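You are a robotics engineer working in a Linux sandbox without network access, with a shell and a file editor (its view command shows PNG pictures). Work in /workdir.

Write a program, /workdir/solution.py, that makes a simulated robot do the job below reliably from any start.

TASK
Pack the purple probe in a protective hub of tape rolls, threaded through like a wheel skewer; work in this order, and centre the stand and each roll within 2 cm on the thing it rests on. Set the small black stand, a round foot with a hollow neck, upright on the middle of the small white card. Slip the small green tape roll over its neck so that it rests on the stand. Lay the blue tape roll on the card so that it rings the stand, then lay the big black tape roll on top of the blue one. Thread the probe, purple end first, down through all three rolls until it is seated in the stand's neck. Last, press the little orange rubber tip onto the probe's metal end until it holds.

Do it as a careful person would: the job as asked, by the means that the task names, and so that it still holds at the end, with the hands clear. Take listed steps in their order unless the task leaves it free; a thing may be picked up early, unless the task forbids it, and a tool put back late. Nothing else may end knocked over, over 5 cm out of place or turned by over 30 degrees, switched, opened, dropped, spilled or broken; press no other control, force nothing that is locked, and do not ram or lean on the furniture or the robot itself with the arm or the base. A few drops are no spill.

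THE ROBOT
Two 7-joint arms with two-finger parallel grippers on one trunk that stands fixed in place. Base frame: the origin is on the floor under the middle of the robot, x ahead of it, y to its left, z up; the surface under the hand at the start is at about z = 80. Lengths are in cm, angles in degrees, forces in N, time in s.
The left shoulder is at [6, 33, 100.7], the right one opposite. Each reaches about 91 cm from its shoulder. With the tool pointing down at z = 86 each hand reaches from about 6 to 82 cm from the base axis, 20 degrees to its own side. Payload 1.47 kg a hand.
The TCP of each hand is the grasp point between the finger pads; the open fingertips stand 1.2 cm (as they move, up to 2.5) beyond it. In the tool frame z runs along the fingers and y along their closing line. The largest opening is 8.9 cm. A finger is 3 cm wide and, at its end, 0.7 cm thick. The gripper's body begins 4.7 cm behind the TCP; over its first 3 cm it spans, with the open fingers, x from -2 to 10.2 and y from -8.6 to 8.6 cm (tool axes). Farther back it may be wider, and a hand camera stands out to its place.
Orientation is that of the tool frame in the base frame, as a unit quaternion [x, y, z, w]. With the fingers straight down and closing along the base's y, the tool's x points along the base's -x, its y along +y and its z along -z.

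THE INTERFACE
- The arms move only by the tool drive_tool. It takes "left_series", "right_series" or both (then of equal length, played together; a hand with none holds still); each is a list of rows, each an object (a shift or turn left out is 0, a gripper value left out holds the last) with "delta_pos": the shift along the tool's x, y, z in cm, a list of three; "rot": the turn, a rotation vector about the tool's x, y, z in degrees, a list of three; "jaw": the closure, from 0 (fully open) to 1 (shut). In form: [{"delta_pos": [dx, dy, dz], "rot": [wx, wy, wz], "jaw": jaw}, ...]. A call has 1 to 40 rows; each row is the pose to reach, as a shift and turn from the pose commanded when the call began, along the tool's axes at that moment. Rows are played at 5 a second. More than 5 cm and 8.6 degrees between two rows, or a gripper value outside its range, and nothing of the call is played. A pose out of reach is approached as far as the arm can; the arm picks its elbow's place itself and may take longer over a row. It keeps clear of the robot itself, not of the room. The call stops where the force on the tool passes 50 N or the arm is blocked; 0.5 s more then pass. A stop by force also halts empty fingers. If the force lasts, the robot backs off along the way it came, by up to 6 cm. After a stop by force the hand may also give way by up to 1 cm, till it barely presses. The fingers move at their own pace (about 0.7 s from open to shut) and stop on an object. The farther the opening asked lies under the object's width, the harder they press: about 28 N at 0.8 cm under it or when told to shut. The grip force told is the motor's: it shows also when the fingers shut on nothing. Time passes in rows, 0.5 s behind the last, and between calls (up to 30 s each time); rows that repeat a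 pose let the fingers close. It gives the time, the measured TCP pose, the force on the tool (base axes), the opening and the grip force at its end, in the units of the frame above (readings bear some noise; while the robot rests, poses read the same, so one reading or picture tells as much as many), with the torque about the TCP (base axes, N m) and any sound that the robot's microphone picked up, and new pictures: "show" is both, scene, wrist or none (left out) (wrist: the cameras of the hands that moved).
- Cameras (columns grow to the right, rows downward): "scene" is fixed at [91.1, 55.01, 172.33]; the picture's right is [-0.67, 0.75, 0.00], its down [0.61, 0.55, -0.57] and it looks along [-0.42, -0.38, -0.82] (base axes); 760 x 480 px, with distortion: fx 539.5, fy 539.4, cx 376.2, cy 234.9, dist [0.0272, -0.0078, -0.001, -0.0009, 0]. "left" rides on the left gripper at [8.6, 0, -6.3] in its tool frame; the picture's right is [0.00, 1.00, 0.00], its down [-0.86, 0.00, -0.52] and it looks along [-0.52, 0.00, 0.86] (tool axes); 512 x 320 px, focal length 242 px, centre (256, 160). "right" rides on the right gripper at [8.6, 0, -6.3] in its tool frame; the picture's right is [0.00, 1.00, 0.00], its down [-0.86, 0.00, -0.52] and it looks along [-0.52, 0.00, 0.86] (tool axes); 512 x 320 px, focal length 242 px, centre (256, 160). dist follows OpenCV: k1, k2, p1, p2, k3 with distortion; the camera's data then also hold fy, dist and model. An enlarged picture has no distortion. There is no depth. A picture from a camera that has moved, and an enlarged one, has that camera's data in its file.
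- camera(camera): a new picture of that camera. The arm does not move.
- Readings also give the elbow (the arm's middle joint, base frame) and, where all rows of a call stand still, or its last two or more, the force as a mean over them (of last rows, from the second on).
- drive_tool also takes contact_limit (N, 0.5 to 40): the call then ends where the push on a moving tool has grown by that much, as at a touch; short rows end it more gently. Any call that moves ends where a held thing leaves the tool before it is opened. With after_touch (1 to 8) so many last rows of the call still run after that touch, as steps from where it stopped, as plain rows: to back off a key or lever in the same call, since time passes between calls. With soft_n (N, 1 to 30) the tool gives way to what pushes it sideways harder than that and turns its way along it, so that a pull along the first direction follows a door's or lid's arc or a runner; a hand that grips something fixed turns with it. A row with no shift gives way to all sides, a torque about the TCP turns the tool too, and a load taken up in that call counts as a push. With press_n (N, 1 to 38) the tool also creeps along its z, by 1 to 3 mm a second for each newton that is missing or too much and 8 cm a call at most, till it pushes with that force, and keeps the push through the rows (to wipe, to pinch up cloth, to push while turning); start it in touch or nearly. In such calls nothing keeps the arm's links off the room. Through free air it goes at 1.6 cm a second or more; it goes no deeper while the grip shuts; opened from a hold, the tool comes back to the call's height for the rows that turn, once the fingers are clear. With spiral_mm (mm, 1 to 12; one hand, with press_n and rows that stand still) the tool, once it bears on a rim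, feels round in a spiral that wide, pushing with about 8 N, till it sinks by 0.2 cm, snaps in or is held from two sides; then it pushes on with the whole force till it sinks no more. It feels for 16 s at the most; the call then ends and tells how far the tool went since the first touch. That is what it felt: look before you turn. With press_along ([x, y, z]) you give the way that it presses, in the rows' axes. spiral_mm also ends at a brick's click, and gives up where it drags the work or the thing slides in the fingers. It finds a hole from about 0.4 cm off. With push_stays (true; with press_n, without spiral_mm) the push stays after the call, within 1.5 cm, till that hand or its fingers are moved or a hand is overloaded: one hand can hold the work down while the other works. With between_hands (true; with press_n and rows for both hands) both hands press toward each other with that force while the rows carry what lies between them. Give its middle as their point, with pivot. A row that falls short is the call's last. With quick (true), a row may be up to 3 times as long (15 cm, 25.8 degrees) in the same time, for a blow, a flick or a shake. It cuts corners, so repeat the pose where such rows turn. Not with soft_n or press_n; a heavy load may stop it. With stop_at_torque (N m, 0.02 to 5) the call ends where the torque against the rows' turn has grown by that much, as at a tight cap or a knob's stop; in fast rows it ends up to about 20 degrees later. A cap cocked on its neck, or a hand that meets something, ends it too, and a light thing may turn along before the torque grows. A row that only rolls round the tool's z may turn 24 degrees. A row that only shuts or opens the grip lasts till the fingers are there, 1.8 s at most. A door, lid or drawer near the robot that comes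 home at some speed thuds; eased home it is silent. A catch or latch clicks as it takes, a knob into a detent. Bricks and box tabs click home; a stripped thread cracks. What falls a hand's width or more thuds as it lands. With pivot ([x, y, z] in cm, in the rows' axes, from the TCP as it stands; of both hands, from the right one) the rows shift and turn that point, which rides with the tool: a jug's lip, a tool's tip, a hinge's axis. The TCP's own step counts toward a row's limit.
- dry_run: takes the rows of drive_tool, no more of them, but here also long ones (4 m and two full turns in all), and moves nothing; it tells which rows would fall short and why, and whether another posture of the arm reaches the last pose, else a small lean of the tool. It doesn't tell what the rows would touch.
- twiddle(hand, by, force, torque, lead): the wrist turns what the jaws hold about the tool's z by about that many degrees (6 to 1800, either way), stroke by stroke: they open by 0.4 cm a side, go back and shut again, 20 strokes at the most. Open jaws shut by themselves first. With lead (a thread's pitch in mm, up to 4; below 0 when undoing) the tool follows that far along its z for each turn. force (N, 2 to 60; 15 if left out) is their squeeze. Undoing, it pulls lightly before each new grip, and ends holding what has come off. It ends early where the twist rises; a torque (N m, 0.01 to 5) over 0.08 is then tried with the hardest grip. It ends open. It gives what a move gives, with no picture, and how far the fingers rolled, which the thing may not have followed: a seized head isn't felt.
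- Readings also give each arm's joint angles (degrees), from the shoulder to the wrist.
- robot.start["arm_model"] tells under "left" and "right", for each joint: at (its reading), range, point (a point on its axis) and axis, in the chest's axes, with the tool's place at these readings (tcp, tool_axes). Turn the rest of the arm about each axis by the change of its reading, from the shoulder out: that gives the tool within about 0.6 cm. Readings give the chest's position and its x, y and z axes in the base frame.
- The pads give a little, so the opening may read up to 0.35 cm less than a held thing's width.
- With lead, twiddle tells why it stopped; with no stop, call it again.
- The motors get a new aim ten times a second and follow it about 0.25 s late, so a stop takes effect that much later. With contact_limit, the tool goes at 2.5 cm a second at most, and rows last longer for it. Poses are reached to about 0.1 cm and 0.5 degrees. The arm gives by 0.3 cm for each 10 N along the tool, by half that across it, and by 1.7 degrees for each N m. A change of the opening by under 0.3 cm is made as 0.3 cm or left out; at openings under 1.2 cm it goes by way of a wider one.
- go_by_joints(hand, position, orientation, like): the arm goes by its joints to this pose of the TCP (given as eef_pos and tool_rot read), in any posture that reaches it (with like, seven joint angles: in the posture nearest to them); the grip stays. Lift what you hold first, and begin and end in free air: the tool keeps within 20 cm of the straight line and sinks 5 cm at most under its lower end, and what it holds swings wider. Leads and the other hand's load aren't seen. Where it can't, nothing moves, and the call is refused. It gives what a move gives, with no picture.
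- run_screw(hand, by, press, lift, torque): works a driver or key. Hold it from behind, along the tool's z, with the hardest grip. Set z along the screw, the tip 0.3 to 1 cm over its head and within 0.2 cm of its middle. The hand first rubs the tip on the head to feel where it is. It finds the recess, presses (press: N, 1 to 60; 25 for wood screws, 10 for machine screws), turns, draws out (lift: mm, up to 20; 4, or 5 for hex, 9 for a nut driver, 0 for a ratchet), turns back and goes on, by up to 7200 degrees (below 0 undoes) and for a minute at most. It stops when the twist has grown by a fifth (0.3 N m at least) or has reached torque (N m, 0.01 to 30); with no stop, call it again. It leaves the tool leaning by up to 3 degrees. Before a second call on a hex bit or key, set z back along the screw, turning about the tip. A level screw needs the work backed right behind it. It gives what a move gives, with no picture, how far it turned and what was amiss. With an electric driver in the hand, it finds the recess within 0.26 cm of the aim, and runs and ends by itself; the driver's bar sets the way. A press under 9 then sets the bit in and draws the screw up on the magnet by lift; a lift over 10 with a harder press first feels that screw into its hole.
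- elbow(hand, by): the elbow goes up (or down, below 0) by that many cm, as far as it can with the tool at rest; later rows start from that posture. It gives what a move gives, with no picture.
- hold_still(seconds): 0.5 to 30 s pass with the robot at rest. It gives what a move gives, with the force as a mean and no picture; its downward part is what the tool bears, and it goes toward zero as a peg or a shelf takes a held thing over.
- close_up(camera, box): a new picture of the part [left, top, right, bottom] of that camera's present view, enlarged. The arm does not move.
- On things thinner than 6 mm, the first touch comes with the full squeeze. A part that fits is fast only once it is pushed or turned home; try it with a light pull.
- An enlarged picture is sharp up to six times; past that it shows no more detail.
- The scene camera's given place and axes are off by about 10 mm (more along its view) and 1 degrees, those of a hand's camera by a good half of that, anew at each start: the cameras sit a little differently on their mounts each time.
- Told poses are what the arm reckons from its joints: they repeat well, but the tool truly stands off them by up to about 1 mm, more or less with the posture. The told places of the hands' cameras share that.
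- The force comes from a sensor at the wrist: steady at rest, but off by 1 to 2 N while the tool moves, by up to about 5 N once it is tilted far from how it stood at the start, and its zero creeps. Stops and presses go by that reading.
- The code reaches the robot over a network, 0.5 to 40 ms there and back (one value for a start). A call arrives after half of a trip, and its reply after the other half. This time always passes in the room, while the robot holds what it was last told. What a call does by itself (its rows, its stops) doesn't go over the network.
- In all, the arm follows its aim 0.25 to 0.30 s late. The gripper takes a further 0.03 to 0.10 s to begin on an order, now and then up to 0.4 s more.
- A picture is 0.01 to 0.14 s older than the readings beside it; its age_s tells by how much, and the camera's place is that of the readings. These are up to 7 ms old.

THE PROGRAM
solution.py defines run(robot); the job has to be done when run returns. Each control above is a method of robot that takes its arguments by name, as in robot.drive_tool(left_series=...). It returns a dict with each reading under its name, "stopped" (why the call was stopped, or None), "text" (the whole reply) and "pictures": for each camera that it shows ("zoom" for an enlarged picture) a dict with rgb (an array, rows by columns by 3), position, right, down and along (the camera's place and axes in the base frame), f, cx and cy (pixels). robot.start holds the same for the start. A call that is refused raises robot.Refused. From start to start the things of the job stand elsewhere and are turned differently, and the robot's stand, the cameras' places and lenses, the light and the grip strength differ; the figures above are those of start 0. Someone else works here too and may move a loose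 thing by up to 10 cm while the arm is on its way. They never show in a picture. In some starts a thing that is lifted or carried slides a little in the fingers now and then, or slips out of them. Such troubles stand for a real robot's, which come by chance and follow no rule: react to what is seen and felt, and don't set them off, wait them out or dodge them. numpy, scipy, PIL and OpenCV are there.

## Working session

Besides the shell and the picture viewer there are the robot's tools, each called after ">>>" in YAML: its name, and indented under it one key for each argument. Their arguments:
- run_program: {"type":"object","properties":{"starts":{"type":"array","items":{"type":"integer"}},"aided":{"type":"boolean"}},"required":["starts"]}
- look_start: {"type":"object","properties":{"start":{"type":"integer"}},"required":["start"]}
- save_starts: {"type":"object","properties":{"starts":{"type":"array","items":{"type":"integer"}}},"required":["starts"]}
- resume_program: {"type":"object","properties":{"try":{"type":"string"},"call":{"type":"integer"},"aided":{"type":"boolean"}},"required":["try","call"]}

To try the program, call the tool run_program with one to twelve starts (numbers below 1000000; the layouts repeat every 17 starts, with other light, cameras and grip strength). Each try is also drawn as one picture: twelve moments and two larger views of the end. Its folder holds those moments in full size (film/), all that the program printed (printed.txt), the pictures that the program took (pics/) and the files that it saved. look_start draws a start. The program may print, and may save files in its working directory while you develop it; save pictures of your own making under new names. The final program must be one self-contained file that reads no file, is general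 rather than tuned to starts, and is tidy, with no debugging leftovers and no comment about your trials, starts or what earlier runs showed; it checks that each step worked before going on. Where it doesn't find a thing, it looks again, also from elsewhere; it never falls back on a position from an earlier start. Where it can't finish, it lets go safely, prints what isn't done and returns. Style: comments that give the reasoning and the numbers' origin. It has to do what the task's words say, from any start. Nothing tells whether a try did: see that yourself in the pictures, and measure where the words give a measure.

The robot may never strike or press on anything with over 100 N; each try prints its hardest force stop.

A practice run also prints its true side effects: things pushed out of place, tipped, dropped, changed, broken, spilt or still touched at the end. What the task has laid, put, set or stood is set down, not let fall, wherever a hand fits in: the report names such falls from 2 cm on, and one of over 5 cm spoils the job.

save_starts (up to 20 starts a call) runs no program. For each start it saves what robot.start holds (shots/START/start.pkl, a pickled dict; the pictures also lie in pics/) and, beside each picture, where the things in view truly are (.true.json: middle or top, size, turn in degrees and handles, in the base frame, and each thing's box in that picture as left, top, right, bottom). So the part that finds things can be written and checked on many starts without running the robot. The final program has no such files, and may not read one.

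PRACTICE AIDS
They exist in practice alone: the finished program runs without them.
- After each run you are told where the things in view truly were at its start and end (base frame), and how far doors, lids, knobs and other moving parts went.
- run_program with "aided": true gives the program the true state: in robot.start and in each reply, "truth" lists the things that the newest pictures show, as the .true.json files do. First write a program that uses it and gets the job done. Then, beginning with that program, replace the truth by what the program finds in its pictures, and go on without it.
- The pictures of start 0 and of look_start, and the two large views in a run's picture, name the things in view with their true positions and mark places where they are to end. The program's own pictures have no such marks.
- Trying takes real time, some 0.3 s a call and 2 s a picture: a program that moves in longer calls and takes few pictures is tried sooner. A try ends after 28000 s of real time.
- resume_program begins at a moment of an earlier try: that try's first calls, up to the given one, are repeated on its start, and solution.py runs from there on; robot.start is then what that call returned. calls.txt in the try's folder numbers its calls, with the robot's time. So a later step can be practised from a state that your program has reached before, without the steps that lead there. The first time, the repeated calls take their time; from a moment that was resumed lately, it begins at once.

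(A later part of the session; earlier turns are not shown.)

View /workdir/pics/a.png

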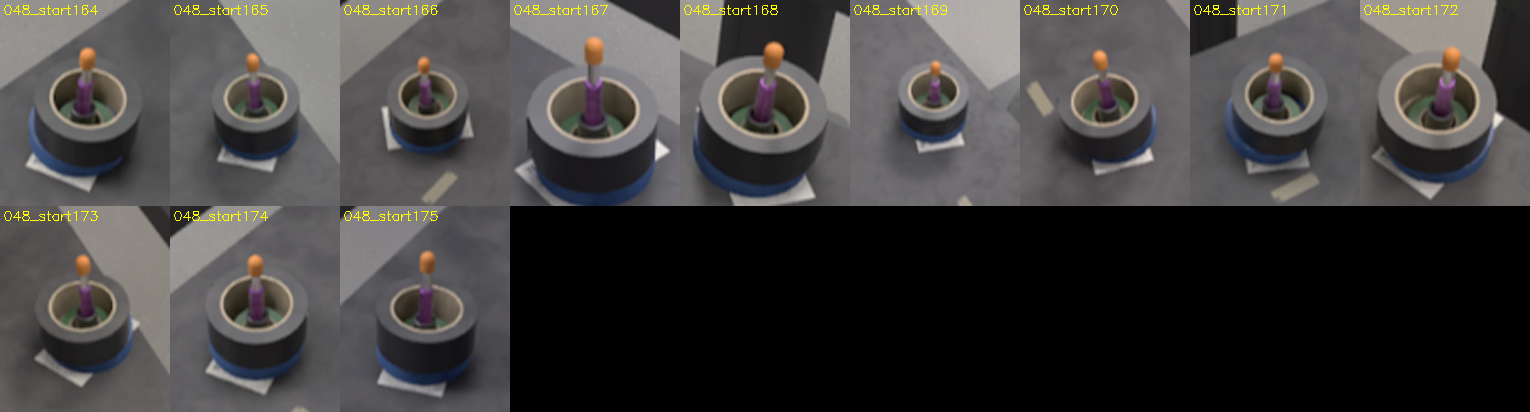

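```bash
cd /workdir; cat dev/src/a_geometry.py dev/src/b_things.py dev/src/e_arm.py
```

```text
"""Pack the touch probe in a hub of tape rolls.

Every thing is found by fitting its outline to camera pictures. Each step of the job is a loop:
look, take the thing, look at it in the fingers, measure where it goes, set it down by feel, and
look whether it is there. Lengths are in cm, angles in degrees, forces in N.
"""
from contextlib import suppress
from itertools import chain, combinations, product

import cv2
import numpy as np
from scipy.optimize import least_squares
from scipy.spatial.transform import Rotation

# ---------------------------------------------------------------------------- geometry

X, _, UP = np.eye(3)
TOOL_DOWN = np.diag([-1.0, 1.0, -1.0])


def rot(vector):
    return cv2.Rodrigues(np.radians(np.asarray(vector, float)))[0]


def rotvec(R):
    return Rotation.from_matrix(R).as_rotvec(degrees=True)


def norm(v):
    return np.linalg.norm(v, axis=-1)


def unit(v):
    return v / np.maximum(norm(v), 1e-9)[..., None]


def wrap(angle):
    return (angle + 180) % 360 - 180


def heading(v):
    return np.degrees(np.arctan2(v[1], v[0]))


def angle(a, b):
    return np.degrees(np.arctan2(norm(np.cross(a, b)), a @ b))


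def swing(a, b):
    """The shortest turn that takes direction a to direction b."""
    return rot(unit(np.cross(a, b)) * angle(a, b))


def attitude(yaw, tilt=0.0):
    """Fingers down, then tilted about their closing line; above 0 the camera comes out on top."""
    return rot([0, 0, yaw]) @ TOOL_DOWN @ rot([0, tilt, 0])


def yaw_and_lean(R):
    """Split a tool orientation into attitude(yaw) and the rotation vector that follows it."""
    plumb = swing(R[:, 2], -UP) @ R
    return heading(plumb[:, 1]) - 90, rotvec(plumb.T @ R)


class Pose:
    """A place and an orientation. A thing's pose has its origin under it and z along its axis."""

    def __init__(self, p=(0, 0, 0), R=np.eye(3)):
        self.p, self.R = np.array(p, float), R

    def __matmul__(self, other):
        return Pose(self.to_world(other.p), self.R @ other.R)

    def __add__(self, shift):
        return Pose(self.p + shift, self.R)

    @property
    def axis(self):
        return self.R[:, 2]

    @property
    def inverse(self):
        return Pose(-self.p @ self.R, self.R.T)

    def along(self, distance):
        return self.p + distance * self.axis

    def to_world(self, points):
        return points @ self.R.T + self.p

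    def to_local(self, points):
        return (points - self.p) @ self.R


def laid_flat(pose, z):
    """The pose set upright on level z."""
    return Pose([*pose.p[:2], z], rot([0, 0, heading(pose.R[:, 0])]))


class Solid:
    """Boxes (two corners) and tubes about z (bottom, top, inner and outer radius) in one frame."""

    def __init__(self, boxes=(), tubes=()):
        self.boxes, self.tubes = [np.array(box, float) for box in boxes], tubes

    def distance(self, points):
        """How far each point lies outside; below 0 inside."""
        r, h = np.hypot(points[..., 0], points[..., 1]), points[..., 2]
        gaps = [np.maximum(low - points, points - high) for low, high in self.boxes]
        gaps += [np.stack([np.maximum(h0 - h, h - h1), np.maximum(r0 - r if r0 else -r1, r - r1)], -1)
                 for h0, h1, r0, r1 in self.tubes]
        return np.min([norm(np.maximum(g, 0)) + np.minimum(g.max(-1), 0) for g in gaps], axis=0)


def turned(profile, count=64):
    """Points on the circles of a turned part, from (height, radius) pairs."""
    a = np.linspace(0, 2 * np.pi, count, endpoint=False)
    return np.vstack([np.c_[r * np.cos(a), r * np.sin(a), np.full(count, h)] for h, r in profile])


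# ---------------------------------------------------------------------------- the things

# What stands out at an outline, from white-balanced red, green and blue. The glossy purple barrel
# darkens toward its edges, so its shade is a ratio.
SHADES = {
    "light": lambda r, g, b: (r + g + b) / 3,
    "dark": lambda r, g, b: -(r + g + b) / 3,
    "white": lambda r, g, b: 2 * np.min([r, g, b], axis=0) - np.max([r, g, b], axis=0),
    "core": lambda r, g, b: r,
    "hole": lambda r, g, b: -r,
    "green": lambda r, g, b: g - (r + b) / 2,
    "blue": lambda r, g, b: b - r,
    "purple": lambda r, g, b: 50 * np.tanh(6 * (np.minimum(r, b) - g) / (r + g + b + 30)),
    "bare": lambda r, g, b: -SHADES["purple"](r, g, b),
    "orange": lambda r, g, b: r - b,
}

# Hues that mark a thing from afar, as ratios, so that they hold in any brightness.
HUES = {
    "purple": lambda r, g, b: np.minimum(r, b) > 1.25 * g + 4,
    "orange": lambda r, g, b: (r > 1.35 * g + 4) & (g > 1.25 * b),
    "green": lambda r, g, b: g > 1.15 * np.maximum(r, b) + 3,
    "blue": lambda r, g, b: (b > 1.5 * r + 4) & (g > r),
    "cardboard": lambda r, g, b: (r > g) & (r < 1.35 * g) & (g > 1.15 * b + 3),
    "red": lambda r, g, b: (r > 2 * g + 10) & (g < 1.25 * b + 5),
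}


BARREL = 9.2  # length of the probe's purple part


class Outline:
    """The convex hull of some points of a thing, as it appears in a picture.

    That shade is higher inside it; with the shade None it may be lighter or darker than what is
    around it. Below the height `root` it merges with the next part and shows no edge. An outline
    that is often faint has a `weight` under 1.
    """

    def __init__(self, points, shade, root=-1.0, weight=1.0):
        self.points, self.shade, self.root, self.weight = points, shade, root, weight


class Grip:
    """A way to take a thing: the pads meet it `height` up its axis and `offset` beside it, where it
    is `width` thick. The fingers come at it opened to `opening`, at one of the `tilts` from its axis.
    A `makeshift` grip only serves to move the thing out of a tight place."""

    def __init__(self, height, width, opening, offset=0.0, tilts=(0,), makeshift=False):
        self.height, self.width, self.opening = height, width, opening
        self.offset, self.tilts, self.makeshift = offset, tilts, makeshift


class Thing:
    """A thing's shape, and where it is.

    It is picked out from afar by its `hue` or by its `rings`, circles on its top, each of which is
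    (radius, shade, weight).
    """

    def __init__(self, name, solid, outlines, rings=(), hue=None, grips=()):
        self.name, self.solid, self.outlines = name, solid, outlines
        self.rings, self.hue, self.grips = rings, hue, grips
        self.points = np.vstack([outline.points for outline in outlines])
        self.height = self.points[:, 2].max()
        self.radius = norm(self.points[:, :2]).max()
        self.skin = turned([(h, r) for h0, h1, _, r in solid.tubes
                            for h in np.linspace(h0, h1, int(h1 - h0) + 2)], 20) if solid.tubes else None
        self.pose = None  # None while its place is not known
        self.last_place = None

    def middle(self, pose=None):
        return (pose or self.pose).along(self.height / 2)

    def top(self):
        return self.pose.along(self.height)

    def about(self, middle, axis):
        return Pose(middle - self.height / 2 * axis, swing(UP, axis))

    def lose(self, pose=None):
        """Give up its pose, but keep where to begin the search."""
        if pose or self.pose:
            self.last_place, self.pose = self.middle(pose), None


class Roll(Thing):
    """A roll of tape on a cardboard core 0.31 cm thick; `shade` is the tape's, or None for black."""

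    def __init__(self, name, height, bore, radius, shade, *grips):
        core = bore + 0.31
        outlines = [Outline(turned([(height, bore)]), "hole"), Outline(turned([(height, core)]), "core"),
                    Outline(turned([(0, radius), (height, radius)]), shade)]
        # Only the want of blue outside its core tells the black roll from the blue one.
        tape = [(radius, shade, 1), (core, shade, -1)] if shade else [(core, "blue", 1)]
        super().__init__(name, Solid(tubes=[(0, height, bore, radius)]), outlines,
                         [(bore, "hole", 1), (core, "core", 1)] + tape, shade or "cardboard", grips)


def make_things():
    """The sizes were measured on the parts; the card is a 5 x 3 inch index card."""
    corners = np.array([[x, y, 0.1] for x in (-6.36, 6.36) for y in (-3.82, 3.82)])
    card = Thing("card", Solid(boxes=[[(-6.35, -3.81, 0), (6.35, 3.81, 0.1)]]), [Outline(corners, "light")])
    # The stand may be near the turntable or at arm's length, so the hand may lean in to it.
    stand = Thing("stand", Solid(tubes=[(0, 1.0, 0, 3.4), (1.0, 5.5, 1.0, 1.35)]),
                  [Outline(turned([(5.5, 0.99)]), "dark"),
                   Outline(turned([(1.4, 1.34), (5.42, 1.34), (5.5, 1.26)]), None, root=1.5, weight=0.7),
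                   Outline(turned([(0, 3.39), (1.03, 3.39)]), None, weight=0.5)],
                  [(1.0, "dark", 1)],
                  grips=[Grip(4.0, 2.7, 5.5, tilts=(0, -15, -25, -35)), Grip(4.0, 2.7, 5.5, tilts=(65,))])
    # A roll that has fallen may lean on the hub or stand on its rim, and is then taken aslant.
    aslant = dict(tilts=(20, -20, 45, -45), makeshift=True)
    # The second grip takes the green roll by what stands out over the blue one.
    green = Roll("green roll", 1.9, 1.72, 3.1, "green", Grip(1.65, 6.2, 8.9),
                 Grip(2.6, 6.2, 7.6, makeshift=True), Grip(1.9, 6.2, 8.9, **aslant))
    # The big rolls are wider than the hand opens and are taken by the wall. The blue one is held
    # by its upper 0.7 cm only, since the inner finger can go no lower than the green roll's top.
    blue = Roll("blue roll", 2.5, 3.79, 5.6, "blue",
                Grip(2.95, 2.05, 4.0, offset=4.55), Grip(2.6, 2.05, 4.0, offset=4.55, **aslant))
    black = Roll("black roll", 4.8, 3.78, 5.75, None,
                 Grip(3.45, 2.2, 4.2, offset=4.6), Grip(4.4, 2.2, 4.2, offset=4.6, **aslant))
    # The probe is held high on its barrel, which keeps the fingers over the rolls once it is seated,
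    # and nearly crosswise: at a tilt of 49 the camera would see it end on.
    probe = Thing("probe", Solid(tubes=[(0, BARREL, 0, 0.8), (BARREL, 11.8, 0, 0.5), (11.8, 12.8, 0, 0.4)]),
                  [Outline(turned([(0, 0.72), (0.08, 0.795), (BARREL - 0.15, 0.795), (BARREL, 0.65)]), "purple"),
                   Outline(turned([(BARREL, 0.5)]), "bare", weight=0.5),
                   Outline(turned([(BARREL, 0.5), (11.75, 0.5), (12.68, 0.4), (12.8, 0.28)]), None,
                           root=BARREL + 0.1, weight=0.4)],
                  hue="purple",
                  grips=[Grip(8.1, 1.6, 4.0, tilts=(72, 65))]
                  + [Grip(height, width, width + 2.2, tilts=(90, 57, 123, -57, -123), makeshift=True)
                     for height, width in ((7.5, 1.6), (11.0, 1.0), (2.5, 1.6))])
    dome = [(1.38 + 0.78 * np.sin(a), 0.1 + 0.7 * np.cos(a)) for a in np.linspace(0, np.pi / 2, 10)]
    tip = Thing("rubber tip", Solid(tubes=[(0, 1.6, 0, 0.8), (1.6, 2.15, 0, 0.3)]),
                [Outline(turned([(0, 0.78), (0.09, 0.8)] + dome), "orange")], hue="orange",
                grips=[Grip(1.45, 1.55, 3.5, tilts=(0, -15, -25)), Grip(0.8, 1.55, 3.5, tilts=(65, 57)),
                       Grip(0.8, 1.55, 3.5, tilts=(90, -90, 115, -115, -65), makeshift=True)])
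    return card, stand, green, blue, black, probe, tip


# What is built onto the bench, measured from the point of the bench top under the red stop knob:
# the knob, its control box, the turntable with its frame and test piece, the meter, the weights,
# the sample bars, and whatever stands farther back.
KNOB_HEIGHT = 8.6
FIXTURES = [
    (Solid(tubes=[(0, 9.6, 0, 2.2)],
           boxes=[[(-7.8, -3.4, 0), (9.2, 21.6, 6.0)], [(-3, 3, 0), (9.2, 21.6, 7.2)],
                  [(3.7, -35, 0), (20, -15, 1.5)], [(7.5, -31, 0), (18, -19, 17)],
                  [(-8.3, -69.5, 0), (7, -48.9, 6.0)], [(-5.5, -68, 0), (7, -50, 7.2)],
                  [(-8, -98, 0), (-2.5, -74.5, 7.5)], [(-7, 27.5, 0), (18, 62, 4.5)],
                  [(18, -120, 0), (60, 80, 40)]]), Pose()),
    (Solid(tubes=[(9.8, 12, 0, 11.2)]), Pose([11.1, -24.9, 0])),
]
BENCH_FRONT = 36  # how far the bench's front edge is before the knob
FREE_SPOTS = np.array([(x, y, 0.0) for x in range(-31, -10, 3) for y in range(-78, 22, 3)])  # on its open part


# ---------------------------------------------------------------------------- the arms

OPEN = 8.9  # the largest opening


class Setback(Exception):
    """An attempt came to nothing; a fresh look may put it right."""


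class NoRoom(Setback):
    """No hand gets at a place."""


def finger_reach(width):
    """How far the fingertips stand beyond the TCP; the linkage draws them back as it opens."""
    return np.interp(width, [1.8, 2.7, 4.4, 6.2, 7.6, OPEN], [2.5, 2.47, 2.37, 2.05, 1.7, 1.22])


def finger_boxes(width):
    """Pad, rib, link and knuckle of both fingers, in the tool frame."""
    y, z = width / 2, finger_reach(width)
    parts = [(y + 0.7, z - 0.8, z), (y + 1.3, z - 4.3, z - 0.8), (y + 3, z - 6.3, z - 3.8),
             (min(y + 5.3, 8.8), -10, z - 6.3)]
    return [[(-1.5, min(side * y, side * back), z0), (1.5, max(side * y, side * back), z1)]
            for back, z0, z1 in parts for side in (1, -1)]


# Palm, motor housing, cable box and camera, in the tool frame.
BODY_BOXES = [[(-2.4, -5.3, -8), (2.4, 5.3, -4.7)], [(-4, -5.3, -24), (4, 5.3, -8)],
              [(-5.8, -1.5, -12.8), (-3.3, 1.5, -8.2)], [(2, -2.5, -10), (11.2, 2.5, -5)]]


def hand_skin(width):
    """Points about 1.5 cm apart on the surface of the hand."""
    skin = []
    for low, high in np.array(finger_boxes(width) + BODY_BOXES):
        lines = [np.linspace(a, b, int((b - a) // 1.8) + 2) for a, b in zip(low, high)]
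        grid = np.stack(np.meshgrid(*lines), -1).reshape(-1, 3)
        skin.append(grid[np.any((grid == low) | (grid == high), axis=1)])
    return np.vstack(skin)


def between(start, goal, step, long_way=False):
    """Poses along a straight line, at most `step` and 7 degrees apart (a row allows 5 and 8.6)."""
    (yaw, lean), (goal_yaw, goal_lean) = yaw_and_lean(start.R), yaw_and_lean(goal.R)
    turn = wrap(goal_yaw - yaw)
    turn -= 360 * np.sign(turn) * long_way
    count = int(max(norm(goal.p - start.p) / step, np.hypot(turn, norm(goal_lean - lean)) / 7)) + 1
    return [Pose(start.p + t * (goal.p - start.p), attitude(yaw + t * turn) @ rot(lean + t * (goal_lean - lean)))
            for t in np.arange(1, count + 1) / count]


class Arm:
    """One arm with its gripper and its camera."""

    def __init__(self, job, name):
        self.job, self.name, self.side = job, name, 1 if name == "left" else -1
        start = job.robot.start
        model, chest = start["arm_model"][name], np.array(start["chest position"])
        self.model_angles, self.limits = np.array(model["at"]), np.array(model["range"])
        self.model_points, self.model_axes = np.array(model["point"]) + chest, unit(np.array(model["axis"]))
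        self.model_tool = Pose(model["tcp"] + chest, Rotation.from_matrix(np.transpose(model["tool_axes"])).as_matrix())
        self.lens = start["pictures"][name]
        self.gains = white_balance(self.lens["rgb"])
        self.camera_seat = self.pose.inverse @ told_pose(self.lens)
        self.mount = Pose()
        self.load = None  # the thing in the fingers
        self.grip = None  # how it was taken
        self.in_hand = None  # its pose in the tool frame

    def reading(self, name):
        return np.array(self.job.reply[f"{self.name}_{name}"], float)

    @property
    def pose(self):
        return Pose(self.reading("eef_pos"), Rotation.from_quat(self.reading("tool_rot")).as_matrix())

    @property
    def carried(self):
        return self.pose @ self.in_hand

    @property
    def width(self):
        return float(self.reading("width"))

    # -- kinematics

    def forward(self, joints):
        """The tool's pose at these joint angles, and its motion per radian of each joint."""
        carried, points, axes = Pose(), [], []
        for point, axis, change in zip(self.model_points, self.model_axes, joints - self.model_angles):
            points.append(carried.to_world(point))
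            axes.append(carried.R @ axis)
            turn = rot(axis * change)
            carried = carried @ Pose(point - turn @ point, turn)
        tool = carried @ self.model_tool
        return tool, np.c_[np.cross(axes, tool.p - np.array(points)), 20 * np.array(axes)].T

    def solve(self, pose, joints, free=range(7)):
        """The joint angles that reach the pose by the least change from these, or None.

        With all joints free this is how the arm itself follows rows.
        """
        joints, free = np.array(joints, float), list(free)
        for _ in range(25):
            tool, slopes = self.forward(joints)
            miss = np.r_[pose.p - tool.p, 20 * cv2.Rodrigues(pose.R @ tool.R.T)[0].ravel()]
            if norm(miss) < 0.15:
                return joints
            slopes = slopes[:, free]
            change = np.degrees(np.linalg.solve(slopes.T @ slopes + np.eye(len(free)), slopes.T @ miss))
            joints[free] += change * min(1, 25 / np.abs(change).max())
        return None

    def posture(self, pose):
        """The joint angles that reach the pose with the elbow up (third joint at 0), or None."""
        bearing = heading(pose.along(-25) - self.model_points[0])
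        roll = self.side * (yaw_and_lean(pose.R)[0] - bearing) - 180
        joints = self.solve(pose, [-self.side * bearing, 0, 0, 100, 0, 80, roll], free=[0, 1, 3, 4, 5, 6])
        return None if joints is None else wrap(joints)

    def strain(self, joints):
        """0 for an easy posture. It grows as the arm swings across the trunk, as the elbow straightens
        or folds tight, as the wrist straightens, and toward the ends of the joints' ranges."""
        if joints is None or np.any(np.abs(joints - self.limits.mean(1)) > np.diff(self.limits)[:, 0] / 2 - 3):
            return np.inf
        excess = [(joints[0] - 65) / 12, (55 - joints[3]) / 15, (joints[3] - 145) / 20, (abs(joints[4]) - 100) / 40,
                  (35 - joints[5]) / 25, (joints[5] - 150) / 15, (abs(joints[6]) - 125) / 25]
        return float(np.sum(np.maximum(excess, 0) ** 2))

    def follow(self, path):
        """The joint angles in which these rows would end, or None if the arm can't keep to them.
        Within 12 degrees of straight, the wrist might flip over to its other, cramped side."""
        joints = self.reading("joint angles")
        least_bend = 12 if joints[5] > 12 else -np.inf
        for pose in path:
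            joints = self.solve(pose, joints)
            if self.strain(joints) == np.inf or joints[5] < least_bend:
                return None
        return joints

    # -- moving

    def drive(self, path, **options):
        """Play these poses as rows. Tells whether that went through without a stop.

        The arm takes 0.7 s to come to rest and a picture may be 0.14 s old, while a call waits only
        0.5 s; so the last row is held for two more.
        """
        path = path + path[-1:] * 2
        for first in range(0, len(path), 40):
            base = self.pose.inverse
            rows = [{"delta_pos": (base @ pose).p.tolist(), "rot": rotvec((base @ pose).R).tolist()}
                    for pose in path[first:first + 40]]
            self.job.reply = self.job.robot.drive_tool(**{f"{self.name}_series": rows}, **options)
            self.check_load()
            if self.job.reply["stopped"]:
                return False
        return True

    def line(self, goal, step=1.5, **options):
        return self.drive(between(self.pose, goal, step), **options)

    def feel(self, goal, force):
        """Creep toward the goal till something pushes back that hard. Tells whether it did."""
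        return not self.line(goal, step=0.25, contact_limit=force)

    def line_up(self, goal):
        """A move lands only to 0.1 cm but is read to 0.01, so mend one that lands wide."""
        self.line(goal)
        for _ in range(3):
            miss = goal.p - self.pose.p
            if norm(miss[:2]) > 0.06:
                self.line(self.pose + 0.6 * miss)

    def by_joints(self, goal, like=None):
        """Tells whether the robot found a way, to the posture nearest `like` or else to any."""
        with suppress(self.job.robot.Refused):
            self.job.reply = self.job.robot.go_by_joints(
                hand=self.name, position=goal.p.tolist(), orientation=Rotation.from_matrix(goal.R).as_quat().tolist(),
                **({} if like is None else {"like": like.tolist()}))
            self.check_load()
            return True
        return False

    def swing_to(self, goal):
        """Go into the posture with the elbow up. If the robot finds no way there, the hand first
        goes up high, with the forearm level and the wrist straight, in steps that leave it no choice."""
        joints, now = self.posture(goal), self.reading("joint angles")
        if not self.by_joints(goal, joints):
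            for via in np.linspace(now, [now[0], -15, 0, 110, now[4], 15, now[6]], 5)[1:]:
                pose = self.forward(via)[0]
                if pose.p[2] > self.job.table + 22:
                    self.by_joints(pose, via)
            if not (self.by_joints(goal, joints) or self.by_joints(goal)):
                raise Setback(f"the {self.name} arm finds no way")

    def jaw(self, width):
        rows = [{"jaw": float(np.clip(1 - width / OPEN, 0, 1))}] * 2
        self.job.reply = self.job.robot.drive_tool(**{f"{self.name}_series": rows})

    def check_load(self):
        """Fingers that are told to shut close up as soon as their load is gone."""
        if self.load and self.width < 0.6 * self.grip.width:
            thing, self.load = self.load, None
            thing.lose(self.carried)
            self.jaw(self.grip.opening)
            raise Setback(f"the {thing.name} slipped out of the fingers")

    # -- seeing

    def own_blockers(self, tool):
        fingers = [(Solid(boxes=finger_boxes(self.width)), tool)]
        return fingers + ([(self.load.solid, tool @ self.in_hand)] if self.load else [])

    def camera(self, tool):
        """The hand's camera as it would be with the tool at that pose."""
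        return Camera(tool @ self.camera_seat @ self.mount, self.lens, self.own_blockers(tool) + self.job.solids())

    def aimed_at(self, point, R, distance, off_axis=25.0):
        """The tool pose that puts the point that far from the camera, and that many degrees from
        the fingers' direction. The picture's middle is at 31, and the fingers begin at 39."""
        return Pose(point - R @ (self.camera_seat.p + distance * rot([0, -off_axis, 0]) @ UP), R)

    def snap(self, points=None):
        """A picture, enlarged around these points if any are given."""
        camera, robot = self.camera(self.pose), self.job.robot
        zoom = 1
        if points is not None:
            pixels = np.clip(camera.project(points), 0, camera.size)
            low, high = pixels.min(0), pixels.max(0)
            margin = 0.7 * camera.scale(points.mean(0))
            zoom = min(6, (camera.size / (high - low + 2 * margin)).min())
        if zoom < 1.2:
            picture = robot.camera(camera=self.name)["pictures"][self.name]
        else:
            size = camera.size / zoom
            corner = np.clip((low + high - size) / 2, 0, camera.size - size)
            box = np.r_[corner, corner + size].round().astype(int).tolist()
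            picture = robot.close_up(camera=self.name, box=box)["pictures"]["zoom"]
        return View(picture, self.gains, self.mount, camera.blockers)
```

```bash
cd /workdir; cat dev/src/f_cell.py
```

```text
# ---------------------------------------------------------------------------- the work cell

# How far a first guess may be off (three shifts, three turns) for a thing that rests flat on a
# known level, and for one that may lie anyhow.
RESTING = [1.5, 1.5, 0.02, 0.05, 0.05, 6]
LOOSE = [1.5, 1.5, 1.5, 12, 12, 12]
SEEN, CLEAR = 0.6, 0.75  # shares of an outline that must lie on edges; chance gives about a third
BENCH_LOW, BENCH_HIGH = np.array([28.0, -70.0]), np.array([84.0, 70.0])  # what the hands can reach
MARGIN = 1.5  # room kept to everything on the way


class Stuck(Exception):
    """The job can't go on."""


class Cell:
    """What is known of the bench, and the looking and moving that rest on it."""

    def __init__(self, robot):
        self.robot, self.reply = robot, robot.start
        self.things = make_things()
        self.card, self.stand, self.green, self.blue, self.black, self.probe, self.tip = self.things
        self.arms = self.left, self.right = Arm(self, "left"), Arm(self, "right")
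        self.table = 80.0  # as told; the first camera calibration measures it
        self.knob, self.fixtures = None, []

    # -- room

    def solids(self, skip=()):
        held = [arm.load for arm in self.arms]
        return self.fixtures + [(thing.solid, thing.pose) for thing in self.things
                                if thing.pose and thing not in held and thing not in skip]

    def room(self, points, skip=()):
        """The least distance of these points from the fixtures and the things; the card lies flat."""
        points = points[points[:, 2] < max(self.table + 20, points[:, 2].min() + 3)]
        return min([solid.distance(pose.to_local(points)).min()
                    for solid, pose in self.solids((self.card, *skip))], default=np.inf)

    def skin(self, arm):
        skin = hand_skin(arm.width)
        return np.vstack([skin, arm.in_hand.to_world(arm.load.skin)]) if arm.load else skin

    def route(self, arm, goal):
        """Rows that go up, across and down, no higher than needed; None if the arm has no such way.

        Going across, an empty hand stays over anything that may be loose on the bench, and a load
        over the flat things. Near its ends the way may be as tight as the ends are; but it goes
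        across with less than the full margin only for a short hop, or from under an overhang.
        """
        start, skin = arm.pose, self.skin(arm)
        floor = self.table + (3.0 if arm.load else 7.0)
        margin = MARGIN + (2.5 if arm.load and arm.grip.makeshift else 0)
        ends = [(end.p, self.room(end.to_world(skin))) for end in (start, goal)]

        def roomy(poses, least):
            for pose in poses:
                needed = min([margin] + [room - 0.1 + 0.1 * norm(pose.p - p) for p, room in ends])
                if self.room(pose.to_world(skin)) < max(needed, least):
                    return False
            return True

        short = norm(goal.p - start.p) < 6 and norm(rotvec(start.R.T @ goal.R)) < 20
        heights = min(start.p[2], goal.p[2]) + np.array([0, 1, 2, 3, 4.5, 6, 8, 10, 13, 16, 20])
        for least, height, long_way in product([0.1] if short else [margin, 0.1], heights, (False, True)):
            over_start, over_goal = (end + max(height - end.p[2], 0) * UP for end in (start, goal))
            up = between(start, over_start, 2) if height > start.p[2] else []
            across = between(over_start, over_goal, 2.5, long_way)
            down = between(over_goal, goal, 2) if height > goal.p[2] else []
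            high = short or all(pose.to_world(skin)[:, 2].min() >= floor for pose in across[:-1])
            if (high and roomy([over_start, *across], least) and roomy(up + down, -np.inf)
                    and arm.follow(up + across + down) is not None):
                return up + across + down
        return None

    def park(self, arm):
        """Take the hand out to its own side, beside the bench's front edge."""
        rest = Pose([30, 48 * arm.side, 108], attitude(110 * arm.side))
        if norm(arm.pose.p - rest.p) > 2:
            self.rise(arm)
            arm.swing_to(rest)

    def rise(self, arm):
        """Up to where a move by the joints, which may sag 5 cm, stays clear of everything."""
        here = arm.pose
        if here.p[2] < self.table + 24:
            clear = Pose([min(here.p[0], 55), here.p[1], self.table + 26], here.R)
            arm.drive(self.route(arm, clear) or between(here, clear, 2))

    def travel(self, arm, goal):
        """Bring the hand to a pose in free air."""
        other = self.arms[arm is self.left]
        if other.side * (other.pose.p[1] - goal.p[1]) < 60:
            self.park(other)
        path = self.route(arm, goal)
        # On long ways the elbow drifts round; an empty hand doesn't let it go past 70 degrees.
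        if path is None or (not arm.load and abs(arm.follow(path)[2]) > 70):
            self.rise(arm)
            height = max(goal.p[2], self.table + 26)
            arm.swing_to(Pose([min(goal.p[0], 58), goal.p[1], height], goal.R))
            path = self.route(arm, goal)
        if path is None or not arm.drive(path) or norm(arm.pose.p - goal.p) > 1:
            raise Setback(f"the {arm.name} hand did not get where it should")

    def visit(self, arm, goal):
        """Travel with an empty hand, and tell whether it got there: the arm shuns its own trunk."""
        with suppress(Setback):
            self.travel(arm, goal)
            return True
        return False

    # -- finding things

    def confirm(self, arm, thing, seed, needed=SEEN):
        """Measure the thing in a close picture if it is about where the seed says."""
        views = [arm.snap(seed.to_world(thing.points))]
        pose, share = fit(thing, seed, views, RESTING)
        # Rims that lie 0.35 cm apart may be taken for each other, so a poor fit is begun anew nearby.
        for shift in fan((90, 6)) if share < 0.85 else []:
            found = fit(thing, seed + 0.4 * shift, views, RESTING)
            pose, share = found if found[1] > share + 0.03 else (pose, share)
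        found = fit(thing, seed, views, LOOSE)
        pose, share = found if found[1] > share + 0.12 else (pose, share)
        if share > SEEN:
            thing.last_place = thing.middle(pose)  # worth a look from all sides, if this one won't do
        if share > needed:
            thing.pose = pose
        return share > needed

    def guesses(self, thing, view):
        """Poses in which a wide picture may show the thing resting on the bench."""
        if thing is self.card:
            seeds = card_seeds(view, BENCH_LOW, BENCH_HIGH, self.table)
        elif thing is self.probe:
            seeds = probe_seeds(thing, view, self.table)
        elif thing is self.tip:
            seeds = [laid_flat(Pose(points.mean(0)), self.table) for points in coloured(thing, view, self.table)]
        else:
            seeds = ring_seeds(thing, view, BENCH_LOW, BENCH_HIGH, self.table)
        return [seed for seed in seeds if self.on_bench(thing.middle(seed))][:8]

    def on_bench(self, point, inset=-5):
        """Whether the point is over the open bench top, within reach, and that far behind the front
        edge; a first guess at a thing near that edge may fall 5 cm before it."""
        under = np.r_[point[:2], self.table + 1]
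        return (np.all((point[:2] > BENCH_LOW) & (point[:2] < BENCH_HIGH))
                and point[0] > self.knob[0] - BENCH_FRONT + inset
                and all(solid.distance(pose.to_local(under)) > 0 for solid, pose in self.fixtures))

    def spot(self, arm, thing, view):
        """Pick the thing out of a wide picture, and confirm it; one picture has to be a clear one."""
        found = sorted((fit(thing, seed, [view], RESTING) for seed in self.guesses(thing, view)), key=lambda f: -f[1])
        return any(self.confirm(arm, thing, pose, CLEAR) for pose, share in found[:3] if share > 0.3)

    def look(self, arm, thing):
        """Measure the thing from where the hand is: where it was, or else anywhere in view."""
        return bool(thing.pose and self.confirm(arm, thing, thing.pose)) or self.spot(arm, thing, arm.snap())

    def lookouts(self, near=None):
        """Move a hand from one high view of the bench to the next, and yield it at each."""
        places = [(62, 22), (62, -22), (46, 0), (48, 42), (48, -42)]
        if near is not None:
            places = [np.clip(near[:2], (42, -50), (64, 50))] + sorted(places, key=lambda p: norm(p - near[:2]))
        for yaw, tilt, distance in ((180, 31, 38), (90, 15, 34), (270, 15, 34)):
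            for x, y in places:
                arm = self.left if y >= 0 else self.right
                pose = arm.aimed_at(np.array([x, y, self.table]), attitude(yaw, tilt), distance, off_axis=31)
                if arm.strain(arm.posture(pose)) < 4 and self.visit(arm, pose):
                    yield arm

    def views_around(self, place):
        """Look at a place from above and from the sides that the arm gets to, yielding it each time."""
        arm = self.left if place[1] >= 0 else self.right
        facing, skin = rot([0, 0, heading(arm.model_points[0] - place)]), hand_skin(arm.width)
        for side in fan((0, 1), (30, 4)):
            poses = [arm.aimed_at(place, swing(UP, facing @ side) @ attitude(yaw, 31), 34, off_axis=31)
                     for yaw in range(0, 360, 30)]
            cost, pose = min(((arm.strain(arm.posture(pose)) + norm(rotvec(arm.pose.R.T @ pose.R)) / 200, pose)
                              for pose in poses if self.room(pose.to_world(skin)) > 3),
                             key=lambda option: option[0], default=(np.inf, None))
            if cost < 6 and self.visit(arm, pose):
                yield arm

    def examine(self, thing, place):
        """Find how the thing lies near that place, be it tilted or on top of others."""
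        views, bundles, seeds = [], [], []
        for arm in self.views_around(place):
            view = arm.snap()
            if thing.rings:
                views.append(view)
                seeds += outline_seeds(thing, view, place)[:4]
                continue
            patch = min(coloured(thing, view, place[2]), key=lambda p: norm(p.mean(0) - place), default=None)
            if patch is not None and norm(patch.mean(0) - place) < 10:
                views.append(arm.snap(patch.mean(0) + 0.7 * thing.height * np.array(fan((90, 4)))))
                bundles.append(unit(patch - view.pose.p))
        if bundles and thing is self.probe:
            middle, line = meeting_point(views, bundles, place), common_line(bundles)
            seeds = [thing.about(middle + shift * axis, axis) for axis in (line, -line) for shift in (-1, 0.5, 2)]
            seeds += probe_seeds(thing, views[0], self.table)
        elif bundles:
            middle = meeting_point(views, bundles, place)
            seeds = [thing.about(middle, axis) for axis in fan((0, 1), (45, 6), (90, 10), (135, 6))]

        def rank(found):
            """From above, the tip looks the same upside down and sunk 0.5 cm into the bench."""
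            pose, share = found
            return max(self.table - 0.2 - pose.to_world(thing.points)[:, 2].min(), 0) - share

        rough = sorted((fit(thing, seed, views, LOOSE, reach=1.2) for seed in seeds), key=rank)
        poses = [fit(thing, pose, views, LOOSE)[0] for pose, _ in rough[:4] if self.on_bench(thing.middle(pose))]
        pose, share = min(((pose, agreement(thing, pose, views)) for pose in poses), key=rank, default=(None, 0))
        if share > SEEN:
            thing.pose = self.settled(thing, pose)
        return share > SEEN

    def settled(self, thing, pose):
        """A pose that is nearly flat on the bench, standing or lying, made exactly so. A roll has
        two like faces; its top is the one that looks up, or else toward the robot."""
        middle, axis = thing.middle(pose), pose.axis
        if isinstance(thing, Roll) and axis @ (UP - 0.1 * X) < 0:
            axis = -axis
        flat, level = (UP, thing.height / 2) if axis[2] > 0.7 else (unit(axis * [1, 1, 0]), thing.radius)
        if angle(axis, flat) < 4 and abs(middle[2] - self.table - level) < 0.5:
            middle, axis = np.r_[middle[:2], self.table + level], flat
        return thing.about(middle, axis)

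    def search(self, thing):
        """Look all over the bench for a thing whose place isn't known, first where it was lost."""
        tried = []
        for arm in self.lookouts(thing.last_place):
            view = arm.snap()
            # One picture doesn't tell how the tip lies, nor whether the probe is propped up.
            if thing not in (self.probe, self.tip) and self.spot(arm, thing, view):
                return
            places = [patch.mean(0) for patch in coloured(thing, view, self.table)] if thing.hue else []
            if thing.last_place is not None and thing is not self.card:
                places = sorted(places, key=lambda place: norm(place - thing.last_place)) + [thing.last_place]
            for place in (np.r_[place[:2], self.table + 2] for place in places):
                if self.on_bench(place) and all(norm(place - other) > 4 for other in tried):
                    tried.append(place)
                    if self.examine(thing, place):
                        return
        raise Stuck(f"the {thing.name} is nowhere to be seen")

    def find_fixtures(self, arm):
        """Place the bench's fixtures by the stop knob, the only red disc 3 cm across, if it is in view."""
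        for points in patches(arm.snap(), "red", self.table + KNOB_HEIGHT, 6, 14):
            middle = points.mean(0)
            if norm(points - middle).max() < 2.4 and np.all(middle[:2] < BENCH_HIGH + 5):
                self.knob = middle - KNOB_HEIGHT * UP
                self.fixtures = [(solid, pose + self.knob) for solid, pose in FIXTURES]
                return True
        return False

    def survey(self):
        """Calibrate both cameras, and find the fixtures and every thing.

        The fixtures come first, roughly, since the plates of the sample bars are as big as the card.
        """
        if not any(map(self.find_fixtures, chain(self.arms, self.lookouts()))):
            raise Stuck("the bench's fixtures could not be placed")
        if not any(self.look(arm, self.card) for arm in self.arms):
            self.search(self.card)
        # An arm's own errors grow as it stretches, so the nearer one measures the bench's level.
        near, far = self.arms if self.card.pose.p[1] > 0 else self.arms[::-1]
        self.calibrate(near, table_slack=0.05)
        self.calibrate(far, table_slack=0.005)
        placed = False
        for arm in self.lookouts():
            placed = placed or self.find_fixtures(arm)
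            view = arm.snap()
            missing = [thing for thing in self.things if not (thing.pose or self.spot(arm, thing, view))]
            if placed and not missing:
                return

    # -- calibrating

    def card_edges(self, arm):
        """The card's edges in a picture. The camera may be 2 cm off its told place along its view,
        which makes the card seem that much higher or lower."""
        card, view, slack = self.card, arm.snap(), [1, 1, 1, 2, 2, 2]
        seeds = [card.pose] + [seed for rise in (0, 1.5, -1.5)
                               for seed in card_seeds(view, BENCH_LOW, BENCH_HIGH, self.table + rise)[::2]]
        fits = [fit(card, fit(card, seed, [view], slack, reach=1.5)[0], [view], slack) for seed in seeds]
        pose, share = max((found for found in fits if self.on_bench(found[0].p)),
                          key=lambda found: found[1], default=(None, 0))
        if share < SEEN:
            return None
        if pose.R[:, 0] @ card.pose.R[:, 0] < 0:  # half a turn looks the same, but all sightings must agree
            pose = pose @ Pose(R=rot([0, 0, 180]))
        if norm((pose.p - card.pose.p)[:2]) > 3:
            card.pose = laid_flat(pose, self.table)
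        places, planes, _, clear, _ = find_edges(card, pose, view, 0.15)
        true = (np.abs(np.sum(planes * (places - view.pose.p), axis=1)) < 0.06) & (clear > 0.9)
        return view.told, pose.to_local(places[true]), planes[true] @ view.pose.R

    def sight_card(self, arm):
        """The card's edges from seven poses, or from those of them that the arm gets to.

        Turns about the upright give the camera's place across the tool, tilts its place along the
        tool, and two heights part its direction from its place. The fingertips stay 9 cm up.
        """
        middle, sightings = self.card.pose.p, []
        away = middle - arm.model_points[0]
        # Beyond 58 cm from the shoulder the hand leans in, which gains 0.6 cm a degree.
        lean = rot(unit(np.cross(away, UP)) * np.clip((norm(away[:2]) - 58) / 0.6, 0, 28))
        for turn, tilt, height in ((-100, 0, 24), (-100, 25, 14), (-100, 0, 10), (0, 0, 10), (100, 0, 10),
                                   (100, 25, 14), (100, 0, 24)):
            R = lean @ attitude(heading(away) + 180 + arm.side * turn, tilt)
            pose = Pose(middle - R[:, 2] * height / lean[2, 2], R)
            if arm.strain(arm.posture(pose)) < 4 and self.visit(arm, pose):
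                sightings.append(self.card_edges(arm))
        return [sighting for sighting in sightings if sighting]

    def fit_mount(self, sightings, table_slack):
        """The camera's mount and the card's pose that suit the sightings best, and the mean miss."""
        def unpack(x):
            return Pose(x[:3], rot(x[3:6])), Pose(self.card.pose.p + x[6:9], rot([0, 0, x[9]]) @ self.card.pose.R)

        def misses(x):
            mount, card = unpack(x)
            return np.concatenate([np.sum(planes * (told @ mount).to_local(card.to_world(places)), axis=1)
                                   for told, places, planes in sightings])

        # The mount is off by some 0.6 cm and 0.6 degrees. A picture's 70 places share the arm's
        # error of 0.05 cm, so each weighs a quarter.
        x = least_squares(lambda x: np.r_[misses(x) / 0.2, x[:6] / 0.6, x[8] / table_slack], np.zeros(10)).x
        return *unpack(x), misses(x).std()

    def calibrate(self, arm, table_slack):
        """Find how the camera truly sits on the hand: so that it sees one card from every side.

        Misses beyond the arm's own error mean that a sighting is false, so one may be left out, or
        else that the card was moved meanwhile.
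        """
        for tolerance in (0.06, 0.1, 0.15):
            self.card.pose = laid_flat(self.card.pose, self.table)
            sightings = self.sight_card(arm)
            for count in range(len(sightings), max(len(sightings) - 2, 3), -1):
                mount, card, miss = min((self.fit_mount(kept, table_slack) for kept in combinations(sightings, count)),
                                        key=lambda found: found[2])
                if miss < tolerance:
                    arm.mount, self.card.pose, self.table = mount, card, card.p[2]
                    return
            self.card.lose()
            self.search(self.card)
        raise Stuck(f"the {arm.name} camera could not be calibrated")
```

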